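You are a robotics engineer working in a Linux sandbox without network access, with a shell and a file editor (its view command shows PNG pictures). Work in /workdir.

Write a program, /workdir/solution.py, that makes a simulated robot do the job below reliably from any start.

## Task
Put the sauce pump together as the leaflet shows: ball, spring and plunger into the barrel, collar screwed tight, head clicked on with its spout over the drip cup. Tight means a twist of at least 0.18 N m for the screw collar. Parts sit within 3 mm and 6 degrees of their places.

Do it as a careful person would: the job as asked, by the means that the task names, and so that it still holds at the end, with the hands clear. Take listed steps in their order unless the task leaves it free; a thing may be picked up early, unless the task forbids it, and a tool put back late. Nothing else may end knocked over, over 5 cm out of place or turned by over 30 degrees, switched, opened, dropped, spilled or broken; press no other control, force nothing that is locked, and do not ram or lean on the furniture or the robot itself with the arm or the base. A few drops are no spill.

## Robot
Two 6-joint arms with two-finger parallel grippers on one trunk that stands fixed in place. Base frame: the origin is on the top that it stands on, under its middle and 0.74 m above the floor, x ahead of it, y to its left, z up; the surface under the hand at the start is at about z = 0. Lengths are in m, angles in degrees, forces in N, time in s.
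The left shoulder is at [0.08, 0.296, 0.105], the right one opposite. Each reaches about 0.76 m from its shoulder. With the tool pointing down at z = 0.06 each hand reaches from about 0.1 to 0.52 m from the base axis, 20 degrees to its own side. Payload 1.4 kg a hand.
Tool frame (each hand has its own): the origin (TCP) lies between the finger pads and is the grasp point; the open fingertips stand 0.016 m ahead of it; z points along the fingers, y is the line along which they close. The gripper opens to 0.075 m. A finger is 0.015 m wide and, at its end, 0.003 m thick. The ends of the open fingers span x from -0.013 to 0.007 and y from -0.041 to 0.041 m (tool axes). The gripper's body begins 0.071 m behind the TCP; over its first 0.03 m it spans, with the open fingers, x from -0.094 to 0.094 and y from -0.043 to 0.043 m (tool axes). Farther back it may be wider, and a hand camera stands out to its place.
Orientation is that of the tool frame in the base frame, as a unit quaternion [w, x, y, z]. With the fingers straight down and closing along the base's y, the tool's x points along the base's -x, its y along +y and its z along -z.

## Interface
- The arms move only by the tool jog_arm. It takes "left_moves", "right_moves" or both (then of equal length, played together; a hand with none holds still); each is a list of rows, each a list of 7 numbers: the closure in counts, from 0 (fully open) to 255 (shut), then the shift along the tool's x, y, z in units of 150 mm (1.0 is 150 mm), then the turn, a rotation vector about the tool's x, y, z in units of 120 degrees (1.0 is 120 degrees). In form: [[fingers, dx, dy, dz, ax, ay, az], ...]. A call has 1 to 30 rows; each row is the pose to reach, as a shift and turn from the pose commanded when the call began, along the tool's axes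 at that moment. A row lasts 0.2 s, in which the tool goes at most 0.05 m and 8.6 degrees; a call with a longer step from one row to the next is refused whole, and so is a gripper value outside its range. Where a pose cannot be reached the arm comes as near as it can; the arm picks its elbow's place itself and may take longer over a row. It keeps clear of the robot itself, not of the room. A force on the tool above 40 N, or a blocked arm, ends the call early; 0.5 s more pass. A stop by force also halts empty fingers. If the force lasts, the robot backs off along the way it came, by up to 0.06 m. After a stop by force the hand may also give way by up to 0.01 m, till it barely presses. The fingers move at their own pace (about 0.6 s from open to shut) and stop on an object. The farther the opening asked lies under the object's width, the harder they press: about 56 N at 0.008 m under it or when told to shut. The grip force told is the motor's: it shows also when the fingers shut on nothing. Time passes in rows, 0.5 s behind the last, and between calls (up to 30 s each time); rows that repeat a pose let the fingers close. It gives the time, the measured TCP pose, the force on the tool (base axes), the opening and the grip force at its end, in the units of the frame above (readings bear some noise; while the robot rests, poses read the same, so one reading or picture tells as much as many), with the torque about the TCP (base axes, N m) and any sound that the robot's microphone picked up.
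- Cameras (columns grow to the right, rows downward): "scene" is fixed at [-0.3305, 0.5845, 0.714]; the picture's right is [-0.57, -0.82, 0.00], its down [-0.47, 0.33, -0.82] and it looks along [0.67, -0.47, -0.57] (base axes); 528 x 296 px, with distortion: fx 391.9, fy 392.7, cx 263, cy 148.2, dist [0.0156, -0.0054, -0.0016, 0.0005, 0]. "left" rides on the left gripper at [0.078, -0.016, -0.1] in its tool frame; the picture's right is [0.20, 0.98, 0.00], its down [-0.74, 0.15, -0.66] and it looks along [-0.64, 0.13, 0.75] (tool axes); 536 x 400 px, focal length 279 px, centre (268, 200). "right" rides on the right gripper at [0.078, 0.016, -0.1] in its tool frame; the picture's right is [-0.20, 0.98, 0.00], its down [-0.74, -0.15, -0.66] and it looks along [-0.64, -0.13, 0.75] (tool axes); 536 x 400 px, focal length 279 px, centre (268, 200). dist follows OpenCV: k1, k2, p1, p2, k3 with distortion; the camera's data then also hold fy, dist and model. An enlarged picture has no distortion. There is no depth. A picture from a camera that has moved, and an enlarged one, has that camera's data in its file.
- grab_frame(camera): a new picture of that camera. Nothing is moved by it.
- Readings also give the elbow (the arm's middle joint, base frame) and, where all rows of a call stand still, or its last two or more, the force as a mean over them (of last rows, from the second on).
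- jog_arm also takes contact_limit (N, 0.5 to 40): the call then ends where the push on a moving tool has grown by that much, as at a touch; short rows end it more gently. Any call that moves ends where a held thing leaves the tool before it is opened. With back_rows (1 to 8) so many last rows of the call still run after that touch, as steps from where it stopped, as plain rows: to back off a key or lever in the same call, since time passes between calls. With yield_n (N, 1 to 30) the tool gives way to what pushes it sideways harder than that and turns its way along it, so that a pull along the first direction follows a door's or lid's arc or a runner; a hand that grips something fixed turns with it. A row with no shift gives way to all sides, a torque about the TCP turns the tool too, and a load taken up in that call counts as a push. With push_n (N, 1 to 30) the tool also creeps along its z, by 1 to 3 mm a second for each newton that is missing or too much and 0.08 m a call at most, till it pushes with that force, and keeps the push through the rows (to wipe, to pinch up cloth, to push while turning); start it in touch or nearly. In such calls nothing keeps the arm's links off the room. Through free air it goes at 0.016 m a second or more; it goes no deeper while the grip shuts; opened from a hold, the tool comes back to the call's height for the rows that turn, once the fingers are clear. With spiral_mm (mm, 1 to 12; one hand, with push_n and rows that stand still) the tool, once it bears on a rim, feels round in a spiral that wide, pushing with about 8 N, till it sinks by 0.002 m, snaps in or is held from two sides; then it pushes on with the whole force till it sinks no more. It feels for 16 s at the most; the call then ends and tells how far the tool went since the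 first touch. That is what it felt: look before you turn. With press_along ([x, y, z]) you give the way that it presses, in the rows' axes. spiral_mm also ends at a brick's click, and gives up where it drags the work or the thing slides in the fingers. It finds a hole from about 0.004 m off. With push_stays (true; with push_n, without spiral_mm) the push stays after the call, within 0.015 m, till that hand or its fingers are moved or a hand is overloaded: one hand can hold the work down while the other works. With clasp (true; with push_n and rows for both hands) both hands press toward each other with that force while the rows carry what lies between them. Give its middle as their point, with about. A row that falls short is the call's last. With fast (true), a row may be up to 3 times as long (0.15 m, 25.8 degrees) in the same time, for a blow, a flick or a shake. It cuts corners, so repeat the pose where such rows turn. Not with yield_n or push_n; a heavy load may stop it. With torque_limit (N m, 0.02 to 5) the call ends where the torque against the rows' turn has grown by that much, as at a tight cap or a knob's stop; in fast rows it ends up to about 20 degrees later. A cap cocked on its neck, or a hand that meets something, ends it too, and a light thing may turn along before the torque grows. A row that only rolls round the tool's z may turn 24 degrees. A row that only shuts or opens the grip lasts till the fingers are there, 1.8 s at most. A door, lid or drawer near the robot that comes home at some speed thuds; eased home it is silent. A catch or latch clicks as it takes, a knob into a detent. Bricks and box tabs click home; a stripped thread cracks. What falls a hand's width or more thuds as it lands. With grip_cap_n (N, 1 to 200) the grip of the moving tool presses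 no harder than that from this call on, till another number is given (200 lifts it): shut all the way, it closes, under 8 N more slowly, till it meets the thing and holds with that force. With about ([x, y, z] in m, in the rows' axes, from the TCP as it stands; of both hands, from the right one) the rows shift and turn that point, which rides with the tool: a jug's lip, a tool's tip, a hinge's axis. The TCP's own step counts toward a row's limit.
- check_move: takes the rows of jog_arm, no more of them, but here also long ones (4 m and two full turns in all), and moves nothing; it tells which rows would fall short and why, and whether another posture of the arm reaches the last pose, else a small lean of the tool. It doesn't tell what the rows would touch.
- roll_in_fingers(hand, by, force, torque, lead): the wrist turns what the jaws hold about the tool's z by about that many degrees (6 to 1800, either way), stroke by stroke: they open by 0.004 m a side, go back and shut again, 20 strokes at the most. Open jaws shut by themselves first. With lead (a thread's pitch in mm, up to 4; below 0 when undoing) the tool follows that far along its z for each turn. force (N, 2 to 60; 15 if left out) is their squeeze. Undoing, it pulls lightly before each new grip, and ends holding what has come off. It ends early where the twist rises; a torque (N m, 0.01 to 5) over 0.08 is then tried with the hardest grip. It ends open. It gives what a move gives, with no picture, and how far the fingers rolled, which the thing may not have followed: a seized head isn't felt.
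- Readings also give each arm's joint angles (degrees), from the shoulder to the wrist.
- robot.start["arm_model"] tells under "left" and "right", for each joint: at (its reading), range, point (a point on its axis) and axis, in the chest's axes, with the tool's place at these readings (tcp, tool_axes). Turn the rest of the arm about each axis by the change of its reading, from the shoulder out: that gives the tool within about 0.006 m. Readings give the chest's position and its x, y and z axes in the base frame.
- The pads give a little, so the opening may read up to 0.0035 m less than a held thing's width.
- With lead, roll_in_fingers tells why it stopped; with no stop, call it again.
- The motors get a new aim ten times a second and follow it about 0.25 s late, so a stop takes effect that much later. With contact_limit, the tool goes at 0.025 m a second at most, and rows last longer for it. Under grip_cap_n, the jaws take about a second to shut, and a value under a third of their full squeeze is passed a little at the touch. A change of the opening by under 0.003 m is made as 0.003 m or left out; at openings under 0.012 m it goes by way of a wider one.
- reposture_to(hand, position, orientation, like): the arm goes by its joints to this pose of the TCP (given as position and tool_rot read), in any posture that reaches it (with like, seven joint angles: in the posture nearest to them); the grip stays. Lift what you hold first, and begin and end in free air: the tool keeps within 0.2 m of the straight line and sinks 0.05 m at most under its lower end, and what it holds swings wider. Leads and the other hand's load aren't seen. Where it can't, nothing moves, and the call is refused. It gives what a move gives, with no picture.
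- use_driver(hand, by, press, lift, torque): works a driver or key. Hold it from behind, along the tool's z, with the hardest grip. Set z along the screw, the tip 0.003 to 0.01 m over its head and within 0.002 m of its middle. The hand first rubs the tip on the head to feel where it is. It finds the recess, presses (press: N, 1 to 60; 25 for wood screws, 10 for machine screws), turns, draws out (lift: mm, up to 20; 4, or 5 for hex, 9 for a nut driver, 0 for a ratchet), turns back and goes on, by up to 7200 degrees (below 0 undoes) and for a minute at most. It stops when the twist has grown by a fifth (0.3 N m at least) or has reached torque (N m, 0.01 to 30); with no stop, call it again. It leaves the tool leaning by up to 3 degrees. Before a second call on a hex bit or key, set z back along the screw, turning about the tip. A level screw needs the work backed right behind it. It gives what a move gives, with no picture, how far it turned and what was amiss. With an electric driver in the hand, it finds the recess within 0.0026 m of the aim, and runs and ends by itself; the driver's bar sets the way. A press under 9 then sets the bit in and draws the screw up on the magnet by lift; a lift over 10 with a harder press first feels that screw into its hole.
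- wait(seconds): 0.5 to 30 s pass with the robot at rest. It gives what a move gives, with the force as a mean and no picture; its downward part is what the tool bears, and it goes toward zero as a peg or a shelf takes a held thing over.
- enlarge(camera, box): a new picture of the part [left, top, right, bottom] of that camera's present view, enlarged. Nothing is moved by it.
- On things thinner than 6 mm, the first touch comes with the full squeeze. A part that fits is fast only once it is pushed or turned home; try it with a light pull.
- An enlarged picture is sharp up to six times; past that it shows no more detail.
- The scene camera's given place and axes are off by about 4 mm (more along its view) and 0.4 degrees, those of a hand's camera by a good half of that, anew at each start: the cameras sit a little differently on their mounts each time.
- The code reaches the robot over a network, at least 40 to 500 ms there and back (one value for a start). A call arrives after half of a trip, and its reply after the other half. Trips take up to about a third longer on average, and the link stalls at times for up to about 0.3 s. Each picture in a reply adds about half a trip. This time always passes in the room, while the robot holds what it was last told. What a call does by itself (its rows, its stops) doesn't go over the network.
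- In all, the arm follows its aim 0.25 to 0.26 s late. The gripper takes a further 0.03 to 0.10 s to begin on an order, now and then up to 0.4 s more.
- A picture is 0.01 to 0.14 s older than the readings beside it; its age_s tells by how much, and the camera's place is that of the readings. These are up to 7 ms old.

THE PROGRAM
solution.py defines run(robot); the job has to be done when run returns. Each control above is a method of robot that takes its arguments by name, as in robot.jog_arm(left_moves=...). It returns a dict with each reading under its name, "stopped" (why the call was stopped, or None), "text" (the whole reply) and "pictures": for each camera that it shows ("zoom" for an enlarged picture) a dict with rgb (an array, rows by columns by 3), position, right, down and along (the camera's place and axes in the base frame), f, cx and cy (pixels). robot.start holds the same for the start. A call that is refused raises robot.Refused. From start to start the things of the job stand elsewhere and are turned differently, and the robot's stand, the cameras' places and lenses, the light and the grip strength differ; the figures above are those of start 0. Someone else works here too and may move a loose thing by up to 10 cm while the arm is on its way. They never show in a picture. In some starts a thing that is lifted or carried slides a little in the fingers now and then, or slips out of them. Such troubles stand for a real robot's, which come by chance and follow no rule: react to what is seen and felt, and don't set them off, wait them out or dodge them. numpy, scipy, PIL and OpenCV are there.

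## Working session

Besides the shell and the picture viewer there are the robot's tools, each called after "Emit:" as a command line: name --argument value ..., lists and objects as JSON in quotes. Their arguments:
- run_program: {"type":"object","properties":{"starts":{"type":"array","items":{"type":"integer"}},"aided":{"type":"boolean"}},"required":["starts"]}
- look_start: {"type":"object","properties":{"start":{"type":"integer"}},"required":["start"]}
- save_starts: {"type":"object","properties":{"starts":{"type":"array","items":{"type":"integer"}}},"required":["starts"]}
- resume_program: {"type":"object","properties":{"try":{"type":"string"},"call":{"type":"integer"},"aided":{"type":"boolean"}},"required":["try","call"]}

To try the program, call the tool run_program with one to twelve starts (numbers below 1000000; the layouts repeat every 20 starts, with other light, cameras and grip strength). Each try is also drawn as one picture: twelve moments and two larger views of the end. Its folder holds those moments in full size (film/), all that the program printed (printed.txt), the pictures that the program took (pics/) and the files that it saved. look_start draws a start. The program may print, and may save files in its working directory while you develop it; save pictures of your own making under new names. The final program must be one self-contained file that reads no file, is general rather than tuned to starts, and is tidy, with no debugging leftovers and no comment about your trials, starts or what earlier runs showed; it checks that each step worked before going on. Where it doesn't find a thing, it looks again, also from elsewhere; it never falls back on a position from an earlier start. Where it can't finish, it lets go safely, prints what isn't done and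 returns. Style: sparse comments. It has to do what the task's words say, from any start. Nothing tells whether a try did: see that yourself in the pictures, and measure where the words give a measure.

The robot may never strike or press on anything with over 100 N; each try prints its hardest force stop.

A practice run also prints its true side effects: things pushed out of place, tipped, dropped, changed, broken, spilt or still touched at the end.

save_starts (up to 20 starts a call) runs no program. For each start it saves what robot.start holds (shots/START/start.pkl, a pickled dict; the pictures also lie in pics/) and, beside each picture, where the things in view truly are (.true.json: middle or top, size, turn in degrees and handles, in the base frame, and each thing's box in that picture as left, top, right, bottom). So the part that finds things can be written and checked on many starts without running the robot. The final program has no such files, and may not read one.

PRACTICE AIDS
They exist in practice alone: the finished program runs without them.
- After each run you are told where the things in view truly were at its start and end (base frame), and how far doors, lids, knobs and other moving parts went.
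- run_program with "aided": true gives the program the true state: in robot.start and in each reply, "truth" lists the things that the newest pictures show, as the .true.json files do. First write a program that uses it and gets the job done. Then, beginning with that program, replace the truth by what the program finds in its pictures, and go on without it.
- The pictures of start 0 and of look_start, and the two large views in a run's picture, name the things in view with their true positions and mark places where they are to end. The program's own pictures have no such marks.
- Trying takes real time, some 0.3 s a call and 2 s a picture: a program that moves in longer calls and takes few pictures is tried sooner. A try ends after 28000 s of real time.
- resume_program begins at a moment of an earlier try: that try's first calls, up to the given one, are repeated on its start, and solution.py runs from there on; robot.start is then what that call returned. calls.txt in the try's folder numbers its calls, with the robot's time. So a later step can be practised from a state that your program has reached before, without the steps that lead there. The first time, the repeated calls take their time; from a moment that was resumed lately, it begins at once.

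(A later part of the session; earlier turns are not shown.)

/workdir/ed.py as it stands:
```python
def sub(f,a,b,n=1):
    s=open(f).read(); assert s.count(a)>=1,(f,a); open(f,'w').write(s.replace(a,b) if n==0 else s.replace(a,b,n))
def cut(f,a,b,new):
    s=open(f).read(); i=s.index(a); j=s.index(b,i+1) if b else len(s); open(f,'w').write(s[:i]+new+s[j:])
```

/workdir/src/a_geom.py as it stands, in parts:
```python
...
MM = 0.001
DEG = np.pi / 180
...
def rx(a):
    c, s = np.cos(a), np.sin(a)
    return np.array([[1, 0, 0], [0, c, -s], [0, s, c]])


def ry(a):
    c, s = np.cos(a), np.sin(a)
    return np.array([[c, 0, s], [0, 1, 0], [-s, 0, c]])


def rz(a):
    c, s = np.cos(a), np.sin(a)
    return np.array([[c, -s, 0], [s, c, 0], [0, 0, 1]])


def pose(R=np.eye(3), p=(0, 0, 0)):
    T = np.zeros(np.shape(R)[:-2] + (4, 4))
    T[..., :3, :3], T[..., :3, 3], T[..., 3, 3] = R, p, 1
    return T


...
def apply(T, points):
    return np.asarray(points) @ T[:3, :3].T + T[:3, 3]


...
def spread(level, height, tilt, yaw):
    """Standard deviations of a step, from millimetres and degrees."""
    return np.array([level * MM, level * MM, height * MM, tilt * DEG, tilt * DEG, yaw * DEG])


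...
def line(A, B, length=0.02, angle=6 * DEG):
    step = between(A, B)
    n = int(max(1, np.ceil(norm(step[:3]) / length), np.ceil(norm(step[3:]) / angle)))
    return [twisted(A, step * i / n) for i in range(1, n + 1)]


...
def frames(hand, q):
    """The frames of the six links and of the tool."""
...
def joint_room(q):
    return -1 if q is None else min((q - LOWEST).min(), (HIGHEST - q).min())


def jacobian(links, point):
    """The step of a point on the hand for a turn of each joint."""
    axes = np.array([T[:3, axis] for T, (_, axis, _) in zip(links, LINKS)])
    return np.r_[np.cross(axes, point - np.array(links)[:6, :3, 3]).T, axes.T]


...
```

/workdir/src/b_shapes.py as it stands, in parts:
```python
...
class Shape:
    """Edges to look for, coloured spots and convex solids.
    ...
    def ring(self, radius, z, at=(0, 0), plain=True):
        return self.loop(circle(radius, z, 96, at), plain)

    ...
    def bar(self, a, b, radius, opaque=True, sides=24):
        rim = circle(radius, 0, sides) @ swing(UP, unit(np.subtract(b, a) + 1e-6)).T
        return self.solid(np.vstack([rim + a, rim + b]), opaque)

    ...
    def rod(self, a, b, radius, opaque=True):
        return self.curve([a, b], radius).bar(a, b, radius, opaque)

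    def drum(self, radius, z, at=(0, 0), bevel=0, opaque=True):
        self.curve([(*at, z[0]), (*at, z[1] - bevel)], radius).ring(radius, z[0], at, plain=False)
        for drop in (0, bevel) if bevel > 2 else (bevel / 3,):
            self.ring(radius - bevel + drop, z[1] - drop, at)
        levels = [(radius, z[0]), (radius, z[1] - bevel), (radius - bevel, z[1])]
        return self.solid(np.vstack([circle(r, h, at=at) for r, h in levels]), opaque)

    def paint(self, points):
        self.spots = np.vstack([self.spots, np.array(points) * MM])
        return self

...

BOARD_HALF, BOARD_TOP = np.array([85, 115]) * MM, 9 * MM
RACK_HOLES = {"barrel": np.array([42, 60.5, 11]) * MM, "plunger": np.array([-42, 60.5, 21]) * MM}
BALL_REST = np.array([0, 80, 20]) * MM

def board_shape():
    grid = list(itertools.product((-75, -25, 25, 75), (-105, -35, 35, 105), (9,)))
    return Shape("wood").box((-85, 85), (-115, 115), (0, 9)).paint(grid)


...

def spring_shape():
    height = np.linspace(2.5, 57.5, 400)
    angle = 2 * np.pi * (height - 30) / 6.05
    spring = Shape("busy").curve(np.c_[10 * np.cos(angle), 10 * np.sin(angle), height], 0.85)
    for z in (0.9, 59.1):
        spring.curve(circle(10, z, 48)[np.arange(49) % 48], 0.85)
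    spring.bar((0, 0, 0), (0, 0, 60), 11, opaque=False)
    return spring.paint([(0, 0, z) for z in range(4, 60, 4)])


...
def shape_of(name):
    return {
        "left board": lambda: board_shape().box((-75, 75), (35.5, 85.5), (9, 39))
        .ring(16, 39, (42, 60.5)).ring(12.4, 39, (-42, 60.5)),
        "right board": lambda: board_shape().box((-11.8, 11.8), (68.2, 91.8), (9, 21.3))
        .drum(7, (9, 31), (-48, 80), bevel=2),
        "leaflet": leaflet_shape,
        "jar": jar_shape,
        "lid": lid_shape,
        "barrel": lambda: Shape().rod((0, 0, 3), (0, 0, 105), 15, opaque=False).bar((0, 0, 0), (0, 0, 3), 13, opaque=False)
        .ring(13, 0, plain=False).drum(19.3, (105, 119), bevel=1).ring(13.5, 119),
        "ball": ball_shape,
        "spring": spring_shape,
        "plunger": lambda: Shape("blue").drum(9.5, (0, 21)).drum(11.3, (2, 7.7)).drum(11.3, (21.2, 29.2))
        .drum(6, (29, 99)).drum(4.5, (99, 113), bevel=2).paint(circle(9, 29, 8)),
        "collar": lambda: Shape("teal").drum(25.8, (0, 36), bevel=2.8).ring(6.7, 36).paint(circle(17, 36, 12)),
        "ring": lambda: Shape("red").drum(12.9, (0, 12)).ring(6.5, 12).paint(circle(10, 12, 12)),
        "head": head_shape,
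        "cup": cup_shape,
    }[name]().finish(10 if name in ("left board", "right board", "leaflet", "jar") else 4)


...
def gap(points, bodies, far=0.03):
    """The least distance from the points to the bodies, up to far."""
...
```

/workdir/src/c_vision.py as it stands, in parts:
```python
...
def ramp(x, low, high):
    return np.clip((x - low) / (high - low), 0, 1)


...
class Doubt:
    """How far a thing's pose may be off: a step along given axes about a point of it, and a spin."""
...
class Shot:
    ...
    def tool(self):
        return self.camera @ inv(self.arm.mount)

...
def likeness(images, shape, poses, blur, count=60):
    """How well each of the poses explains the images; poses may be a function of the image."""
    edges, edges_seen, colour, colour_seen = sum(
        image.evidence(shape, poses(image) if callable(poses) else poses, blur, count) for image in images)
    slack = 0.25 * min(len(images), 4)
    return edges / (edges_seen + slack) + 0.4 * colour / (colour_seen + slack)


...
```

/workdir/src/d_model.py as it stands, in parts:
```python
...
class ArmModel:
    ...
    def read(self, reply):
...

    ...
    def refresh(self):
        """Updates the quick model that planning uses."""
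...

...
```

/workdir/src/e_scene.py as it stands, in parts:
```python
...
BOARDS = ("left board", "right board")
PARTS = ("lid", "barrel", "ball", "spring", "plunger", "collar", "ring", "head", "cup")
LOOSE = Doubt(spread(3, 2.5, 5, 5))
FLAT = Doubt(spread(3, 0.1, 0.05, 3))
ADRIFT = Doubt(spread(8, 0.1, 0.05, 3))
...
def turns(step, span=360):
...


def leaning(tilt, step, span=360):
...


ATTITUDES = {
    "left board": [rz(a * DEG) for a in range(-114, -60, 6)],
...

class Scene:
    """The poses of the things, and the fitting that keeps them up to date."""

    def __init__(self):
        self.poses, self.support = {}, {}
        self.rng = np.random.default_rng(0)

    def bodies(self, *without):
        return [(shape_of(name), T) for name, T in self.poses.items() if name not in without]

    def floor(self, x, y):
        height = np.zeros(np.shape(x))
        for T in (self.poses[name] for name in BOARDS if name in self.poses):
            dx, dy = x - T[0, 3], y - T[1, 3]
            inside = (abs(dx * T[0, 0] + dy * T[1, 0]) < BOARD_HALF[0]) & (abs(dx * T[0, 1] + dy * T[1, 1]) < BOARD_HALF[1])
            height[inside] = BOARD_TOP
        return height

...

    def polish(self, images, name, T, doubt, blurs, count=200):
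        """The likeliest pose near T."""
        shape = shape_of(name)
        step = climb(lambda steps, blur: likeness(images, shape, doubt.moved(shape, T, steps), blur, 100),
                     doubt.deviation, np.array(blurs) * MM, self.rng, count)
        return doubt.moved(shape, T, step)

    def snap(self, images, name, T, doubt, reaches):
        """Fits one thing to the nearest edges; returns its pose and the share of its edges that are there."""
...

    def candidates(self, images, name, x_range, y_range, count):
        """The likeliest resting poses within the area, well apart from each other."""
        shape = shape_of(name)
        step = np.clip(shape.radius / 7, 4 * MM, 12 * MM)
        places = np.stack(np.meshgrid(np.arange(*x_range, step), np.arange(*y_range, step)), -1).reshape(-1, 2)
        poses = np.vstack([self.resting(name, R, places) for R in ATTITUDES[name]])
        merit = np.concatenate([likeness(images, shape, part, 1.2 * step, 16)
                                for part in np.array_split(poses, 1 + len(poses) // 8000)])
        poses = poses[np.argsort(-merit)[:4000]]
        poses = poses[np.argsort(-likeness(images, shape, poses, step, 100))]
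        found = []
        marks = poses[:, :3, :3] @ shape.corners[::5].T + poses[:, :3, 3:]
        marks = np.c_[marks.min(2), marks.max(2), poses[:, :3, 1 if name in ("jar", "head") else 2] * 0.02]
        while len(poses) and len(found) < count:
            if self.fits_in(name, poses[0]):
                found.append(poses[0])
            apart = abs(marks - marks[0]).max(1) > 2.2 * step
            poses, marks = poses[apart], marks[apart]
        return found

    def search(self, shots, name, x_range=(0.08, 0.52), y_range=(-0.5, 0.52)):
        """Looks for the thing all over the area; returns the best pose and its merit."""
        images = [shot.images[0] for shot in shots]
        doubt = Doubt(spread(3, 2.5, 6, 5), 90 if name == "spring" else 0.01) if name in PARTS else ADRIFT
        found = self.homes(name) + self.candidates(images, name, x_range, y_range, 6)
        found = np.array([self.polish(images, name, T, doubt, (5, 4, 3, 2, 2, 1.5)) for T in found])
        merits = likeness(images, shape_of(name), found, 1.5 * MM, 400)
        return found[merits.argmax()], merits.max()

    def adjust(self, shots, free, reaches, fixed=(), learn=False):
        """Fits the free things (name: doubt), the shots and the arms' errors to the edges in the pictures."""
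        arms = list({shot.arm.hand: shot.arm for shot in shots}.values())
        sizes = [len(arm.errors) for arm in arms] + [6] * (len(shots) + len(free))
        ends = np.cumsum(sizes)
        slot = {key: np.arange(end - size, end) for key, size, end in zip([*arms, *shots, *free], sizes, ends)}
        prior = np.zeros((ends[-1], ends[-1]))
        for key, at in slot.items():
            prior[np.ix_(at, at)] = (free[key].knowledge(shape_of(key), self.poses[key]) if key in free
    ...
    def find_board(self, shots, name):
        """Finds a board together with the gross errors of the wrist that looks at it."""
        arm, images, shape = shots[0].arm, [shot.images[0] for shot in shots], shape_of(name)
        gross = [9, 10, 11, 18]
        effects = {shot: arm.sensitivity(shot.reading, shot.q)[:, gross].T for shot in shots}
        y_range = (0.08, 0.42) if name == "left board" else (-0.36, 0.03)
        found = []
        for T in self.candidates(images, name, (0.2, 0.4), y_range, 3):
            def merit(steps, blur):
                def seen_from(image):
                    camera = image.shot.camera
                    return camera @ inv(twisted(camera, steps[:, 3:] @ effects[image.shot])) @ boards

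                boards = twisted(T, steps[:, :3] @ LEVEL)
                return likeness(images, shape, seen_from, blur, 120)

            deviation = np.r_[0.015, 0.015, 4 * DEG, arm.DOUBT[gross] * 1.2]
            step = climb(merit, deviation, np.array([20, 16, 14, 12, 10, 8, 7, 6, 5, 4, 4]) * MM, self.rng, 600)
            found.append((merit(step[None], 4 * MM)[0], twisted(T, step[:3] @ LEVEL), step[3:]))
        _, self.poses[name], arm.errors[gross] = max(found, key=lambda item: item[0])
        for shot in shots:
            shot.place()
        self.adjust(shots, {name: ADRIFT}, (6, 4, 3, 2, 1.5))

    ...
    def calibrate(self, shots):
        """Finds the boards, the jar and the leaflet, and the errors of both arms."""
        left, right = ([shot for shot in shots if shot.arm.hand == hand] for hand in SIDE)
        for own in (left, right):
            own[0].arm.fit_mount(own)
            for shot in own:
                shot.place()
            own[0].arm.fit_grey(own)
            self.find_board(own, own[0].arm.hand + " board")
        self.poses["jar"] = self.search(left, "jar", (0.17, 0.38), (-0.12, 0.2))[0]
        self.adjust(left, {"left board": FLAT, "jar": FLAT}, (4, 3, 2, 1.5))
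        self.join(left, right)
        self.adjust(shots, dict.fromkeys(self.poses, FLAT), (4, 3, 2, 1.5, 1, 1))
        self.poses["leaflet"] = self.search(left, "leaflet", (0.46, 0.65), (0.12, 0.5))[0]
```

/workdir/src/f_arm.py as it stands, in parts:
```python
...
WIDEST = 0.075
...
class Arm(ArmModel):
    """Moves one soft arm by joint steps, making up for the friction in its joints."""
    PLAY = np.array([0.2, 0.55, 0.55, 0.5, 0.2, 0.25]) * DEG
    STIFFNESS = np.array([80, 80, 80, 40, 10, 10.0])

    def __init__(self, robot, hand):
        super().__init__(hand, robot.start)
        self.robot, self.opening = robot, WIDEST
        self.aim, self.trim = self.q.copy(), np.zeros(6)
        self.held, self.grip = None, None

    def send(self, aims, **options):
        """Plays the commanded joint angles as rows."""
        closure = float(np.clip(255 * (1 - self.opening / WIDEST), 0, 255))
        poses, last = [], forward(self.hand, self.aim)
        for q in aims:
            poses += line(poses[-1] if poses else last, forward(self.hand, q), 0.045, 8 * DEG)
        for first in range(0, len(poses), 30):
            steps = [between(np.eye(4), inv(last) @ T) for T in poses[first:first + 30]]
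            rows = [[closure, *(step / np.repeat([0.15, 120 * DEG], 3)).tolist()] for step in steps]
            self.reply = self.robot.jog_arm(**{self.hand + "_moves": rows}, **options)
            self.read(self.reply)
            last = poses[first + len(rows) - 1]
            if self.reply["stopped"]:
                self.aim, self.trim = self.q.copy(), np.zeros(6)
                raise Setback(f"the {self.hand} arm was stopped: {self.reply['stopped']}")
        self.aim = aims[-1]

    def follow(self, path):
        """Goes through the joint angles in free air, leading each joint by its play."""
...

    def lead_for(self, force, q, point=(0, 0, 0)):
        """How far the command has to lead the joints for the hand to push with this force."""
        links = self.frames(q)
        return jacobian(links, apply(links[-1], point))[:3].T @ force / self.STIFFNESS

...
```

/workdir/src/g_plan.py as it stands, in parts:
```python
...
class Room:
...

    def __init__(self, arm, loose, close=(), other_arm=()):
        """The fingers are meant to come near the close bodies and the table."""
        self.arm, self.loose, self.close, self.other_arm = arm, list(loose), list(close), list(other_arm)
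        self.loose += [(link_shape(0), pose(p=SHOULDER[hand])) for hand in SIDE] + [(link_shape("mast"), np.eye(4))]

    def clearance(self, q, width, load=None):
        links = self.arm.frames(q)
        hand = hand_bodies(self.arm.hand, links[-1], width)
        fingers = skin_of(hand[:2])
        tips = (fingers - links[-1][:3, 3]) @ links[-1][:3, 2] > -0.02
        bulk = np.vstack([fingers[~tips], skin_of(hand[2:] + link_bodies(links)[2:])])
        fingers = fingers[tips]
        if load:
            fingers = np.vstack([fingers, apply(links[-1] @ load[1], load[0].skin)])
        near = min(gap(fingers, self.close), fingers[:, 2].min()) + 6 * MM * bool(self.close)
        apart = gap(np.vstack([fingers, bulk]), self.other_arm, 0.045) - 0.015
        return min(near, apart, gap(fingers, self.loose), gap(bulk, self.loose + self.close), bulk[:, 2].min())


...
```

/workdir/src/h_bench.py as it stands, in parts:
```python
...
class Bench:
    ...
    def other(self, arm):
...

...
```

View /workdir/v/a.png

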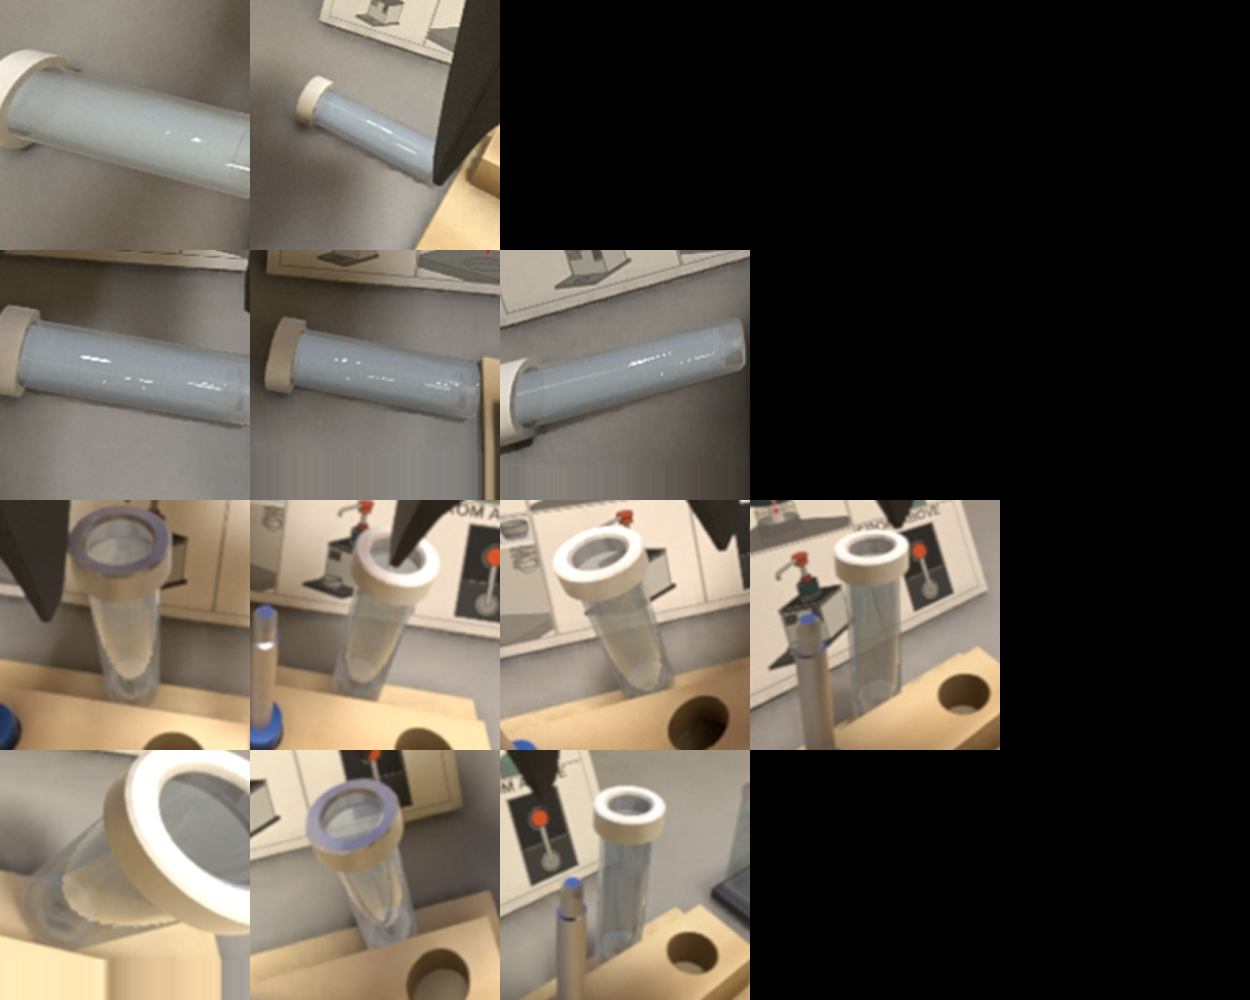

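```bash
cd /workdir; python3 - <<'E'
from ed import *
# ---- vision / shapes
sub('src/c_vision.py','''                "blue":''','''                "clear": ramp(b - r, 0.04, 0.14) * ramp(g, -0.4, -0.2),
                "blue":''')
sub('src/b_shapes.py','''        "barrel": lambda: Shape().rod((0, 0, 3), (0, 0, 105), 15, opaque=False).bar((0, 0, 0), (0, 0, 3), 13, opaque=False)
        .ring(13, 0, plain=False).drum(19.3, (105, 119), bevel=1).ring(13.5, 119),
''','''        "barrel": barrel_shape,
''')
sub('src/b_shapes.py','def spring_shape','''def barrel_shape():
    barrel = Shape("clear").rod((0, 0, 3), (0, 0, 105), 15, opaque=False).bar((0, 0, 0), (0, 0, 3), 13, opaque=False)
    barrel.ring(13, 0, plain=False).drum(19.3, (105, 119), bevel=1).ring(13.5, 119)
    return barrel.paint([(0, 0, z) for z in range(8, 100, 8)])


def spring_shape''')
sub('src/b_shapes.py','BOARD_HALF, BOARD_TOP = np.array([85, 115]) * MM, 9 * MM\n','')
cut('src/b_shapes.py','RACK_HOLES = ','def board_shape','')
# ---- scene
f='src/e_scene.py'
sub(f,'''LOOSE = Doubt''','''RESTS = {"barrel": ("left board", (42, 60.5, 9.5)), "plunger": ("left board", (-42, 60.5, 21)),
         "ball": ("right board", (0, 80, 20))}
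BENCH = np.array([[0.08, -0.52], [0.54, 0.52]])
LOOSE = Doubt''')
cut(f,'ATTITUDES = {','class Scene','''UPRIGHT, OVERTURNED = [np.eye(3)], [rx(np.pi)]
ATTITUDES = {
    "left board": [rz(a * DEG) for a in range(-120, -59, 6)],
    "right board": [rz(a * DEG) for a in range(-120, -59, 6)],
    "leaflet": [rz(a * DEG) for a in range(-105, -74, 3)],
    "jar": turns(6),
    "lid": turns(10, 90) + [R @ S for R in leaning(9, 45) for S in turns(15, 90)],
    "barrel": UPRIGHT + leaning(21, 30) + leaning(88, 8),
    "ball": UPRIGHT,
    "spring": UPRIGHT + leaning(90, 20, 180),
    "plunger": UPRIGHT + leaning(93, 10),
    "collar": UPRIGHT + leaning(17, 45) + leaning(90, 20),
    "ring": UPRIGHT + leaning(30, 45) + leaning(90, 45, 180),
    "head": turns(10) + [R @ ry(side * 90 * DEG) for R in turns(12) for side in (1, -1)],
    "cup": UPRIGHT + leaning(22, 45) + leaning(100, 20),
}


def area_round(T, reach):
    return np.clip(T[:2, 3] + [[-reach], [reach]], *BENCH)


''')
cut(f,'    def floor(','    def polish','''    def relief(self, name):
        """A function that gives the height of what the thing could lie on."""
        heights, corner = np.zeros((700, 400), np.float32), np.array([-0.1, -0.7])
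        ground = [(solid, self.poses[other]) for other in (*BOARDS, "jar", "lid") if other in self.poses
                  for solid in shape_of(other).solids if solid.opaque and name in PARTS and other != name]
        for points in sorted((apply(T, solid.corners) for solid, T in ground), key=lambda points: points[:, 2].max()):
            outline = cv2.convexHull(((points[:, :2] - corner) / 0.002).round().astype(np.int32))
            cv2.fillConvexPoly(heights, outline, float(points[:, 2].max()))

        def height(points):
            cells = np.clip(((points[..., :2] - corner) / 0.002).round().astype(int), 0, (399, 699))
            return heights[cells[..., 1], cells[..., 0]]
        return height

    @staticmethod
    def resting(name, R, places, relief):
        """The poses in which the thing, turned by R, rests with its middle over the places."""
        shape = shape_of(name)
        points = shape.skin @ R.T
        points = points[points[:, 2] < points[:, 2].min() + 9 * MM]
        points = points[np.argsort(points[:, 2])][::1 + len(points) // 40]
        places = places - (R @ shape.middle)[:2]
        heights = (relief(places[:, None] + points[:, :2]) - points[:, 2]).max(1)
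        return pose(np.broadcast_to(R, (len(places), 3, 3)), np.c_[places, heights])

    def fits_in(self, name, T):
        return name not in PARTS or gap(apply(T, shape_of(name).skin), self.bodies(name), 0.005) > -4 * MM

''')
cut(f,'    def candidates','        merit = np.concatenate','''    def candidates(self, images, name, area, count):
        """The likeliest resting poses within the area, well apart from each other."""
        shape, relief = shape_of(name), self.relief(name)
        step = np.clip(shape.radius / 7, 4 * MM, 12 * MM)
        places = np.stack(np.meshgrid(*(np.arange(*ends, step) for ends in np.transpose(area))), -1).reshape(-1, 2)
        poses = np.vstack([self.resting(name, R, places, relief) for R in ATTITUDES[name]])
''')
cut(f,'    def search(','    def adjust','''    def search(self, shots, name, area=BENCH, hints=(), count=8):
        """The likeliest poses of the thing, best first, each with the share of its edges that are there."""
        wide, images = [shot.images[0] for shot in shots], [image for shot in shots for image in shot.images]
        doubt = Doubt(spread(3, 2.5, 6, 5), 90 if name == "spring" else 0.01) if name in PARTS else ADRIFT
        starts = [self.polish(wide, name, T, doubt, (5, 4, 3, 2, 2, 1.5))
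                  for T in self.candidates(wide, name, area, count)]
        if name in RESTS:
            starts.append(self.poses[RESTS[name][0]] @ pose(p=np.array(RESTS[name][1]) * MM))
        found = [self.snap(images, name, T, doubt, (3, 2, 1.5, 1)) for T in [*starts, *hints]]
        return sorted(found, key=lambda item: -item[1] - likeness(wide, shape_of(name), item[0][None], 1.5 * MM, 400)[0])

''')
sub(f,'''        y_range = (0.08, 0.42) if name == "left board" else (-0.36, 0.03)
''','''        area = [(0.18, 0.06), (0.42, 0.42)] if name == "left board" else [(0.18, -0.38), (0.42, 0.03)]
''')
sub(f,'self.candidates(images, name, (0.2, 0.4), y_range, 3)','self.candidates(images, name, area, 3)')
sub(f,'self.search(left, "jar", (0.17, 0.38), (-0.12, 0.2))[0]','self.search(left, "jar", [(0.15, -0.15), (0.4, 0.2)])[0][0]')
sub(f,'self.search(left, "leaflet", (0.46, 0.65), (0.12, 0.5))[0]','self.search(left, "leaflet", [(0.46, 0.1), (0.66, 0.5)], count=14)[0][0]')
sub(f,'''            outline = cv2.convexHull(((points[:, :2] - corner) / 0.002).round().astype(np.int32))
            cv2.fillConvexPoly(heights, outline,''','''            hull = cv2.convexHull(((points[:, :2] - corner) / 0.002).round().astype(np.int32))
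            cv2.fillConvexPoly(heights, hull,''')
# ---- arm
f='src/f_arm.py'
sub(f,'[80, 80, 80, 40, 10, 10.0]','[80, 80, 80, 10, 10, 10.0]')
sub(f,'''            self.reply = self.robot.jog_arm(**{self.hand + "_moves": rows}, **options)
            self.read(self.reply)
''','''            self.reply = self.robot.jog_arm(**{self.hand + "_moves": rows}, **options)
            self.read(self.reply)
''')
cut(f,'    def lead_for','zzz' and None,'''    def ease(self, T):
        """Slides toward T as far as the arm reaches."""
        self.refresh()
        path = list(itertools.takewhile(lambda q: joint_room(q) > 0, map(self.joints, line(self.tool(), T, 0.008))))
        if path:
            self.follow(path)

    def pressing(self, q, force, point):
        """The command under which the point of the hand presses straight down with this force at q."""
        links = self.frames(q)
        return q - force * jacobian(links, apply(links[-1], point))[2] / self.STIFFNESS

    def relax(self):
        self.trim = np.zeros(6)
        self.send([self.q.copy()] * 2)

    def fingers(self, opening, force=None):
        self.opening = min(opening, WIDEST)
        self.send([self.aim] * 2, **({"grip_cap_n": force} if force else {}))


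''')
# ---- planning
f='src/g_plan.py'
sub(f,'''close=(), other_arm=()):
        """The fingers are meant to come near the close bodies and the table."""
        self.arm, self.loose, self.close, self.other_arm = arm, list(loose), list(close), list(other_arm)
''','''close, other_arm, floor):
        """The fingers are meant to come near the close bodies and the table."""
        self.arm, self.loose, self.close, self.other_arm, self.floor = arm, loose, close, other_arm, floor
''')
sub(f,'fingers[:, 2].min()) + 6','fingers[:, 2].min() - self.floor) + 6')
sub(f,'''        return min(near, apart, gap(fingers, self.loose), gap(bulk, self.loose + self.close), bulk[:, 2].min())''',
'''        return min(near, apart, gap(fingers, self.loose), gap(bulk, self.loose + self.close), bulk[:, 2].min() - self.floor)''')
E
sed -n 1,12p src/f_arm.py; tail -5 src/f_arm.py; cat u12.py | head -30
```

```text
# ---------------------------------------------------------------- moving an arm

WIDEST = 0.075
STEERING = np.array([0.7, 0.7, 0.6, 0.35, 0.35, 0.35])


class Arm(ArmModel):
    """Moves one soft arm by joint steps, making up for the friction in its joints."""
    PLAY = np.array([0.2, 0.55, 0.55, 0.5, 0.2, 0.25]) * DEG
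    STIFFNESS = np.array([80, 80, 80, 10, 10, 10.0])

    def __init__(self, robot, hand):
    def fingers(self, opening, force=None):
        self.opening = min(opening, WIDEST)
        self.send([self.aim] * 2, **({"grip_cap_n": force} if force else {}))


from dev import *
from multiprocessing import Pool
GOAL={'lid':(99,17),'barrel':(28+3,110),'ball':(147,12),'spring':(115,38),'plunger':(100,52),'collar':(115,104),'ring':(151,68),'head':(200,20),'cup':(8,15)}
def one(k):
    arms,al,t=survey_shots(k); poses,cal,res=pickle.load(open(f'v/fit{k}.pkl','rb')); S=Scene(); S.poses=poses
    for h,A in arms.items(): A.mount=cal[h][1]; A.refresh()
    for n in('barrel','spring'):
        if n in t and norm(apply(poses[n],shape_of(n).middle)-t[n]['centre'])>.025 or k==8 and n=='barrel':
            R=np.eye(3) if t[n]['tilt']<5 else rz(90*DEG if n=='barrel' else 0)@ry(88*DEG); poses[n]=pose(R,t[n]['centre']-R@shape_of(n).middle)
    out=f'{k}:'; done=['jar']; t0=time.time()
    for n,(z,tr) in GOAL.items():
        goal=poses['jar']@shift(0,-.101*(n=='cup'),z*MM); out+=' '+n[:3]
        for h,A in arms.items():
            close=[*BOARDS,n]; take=Room(A,S.bodies(*close),[(shape_of(x),poses[x]) for x in close])
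            put=Room(A,S.bodies(n,*done),[(shape_of(x),poses[x]) for x in done])
            m=plan_move(A,n,poses[n],goal,take,put,.045,tr*MM)
            if m: out+=f' {h[0].upper()}{np.degrees(np.arccos(-m.take[2,2])):.0f}/{m.cost:.1f}'
        out+=';'; poses[n]=goal if n not in('ball','spring') else poses['jar']@shift(0,0,.04); done.append(n)
    return out+f' {time.time()-t0:.0f}s'
if __name__=='__main__':
    for o in Pool(2).imap(one,map(int,sys.argv[1:])): print(o,flush=True)
```

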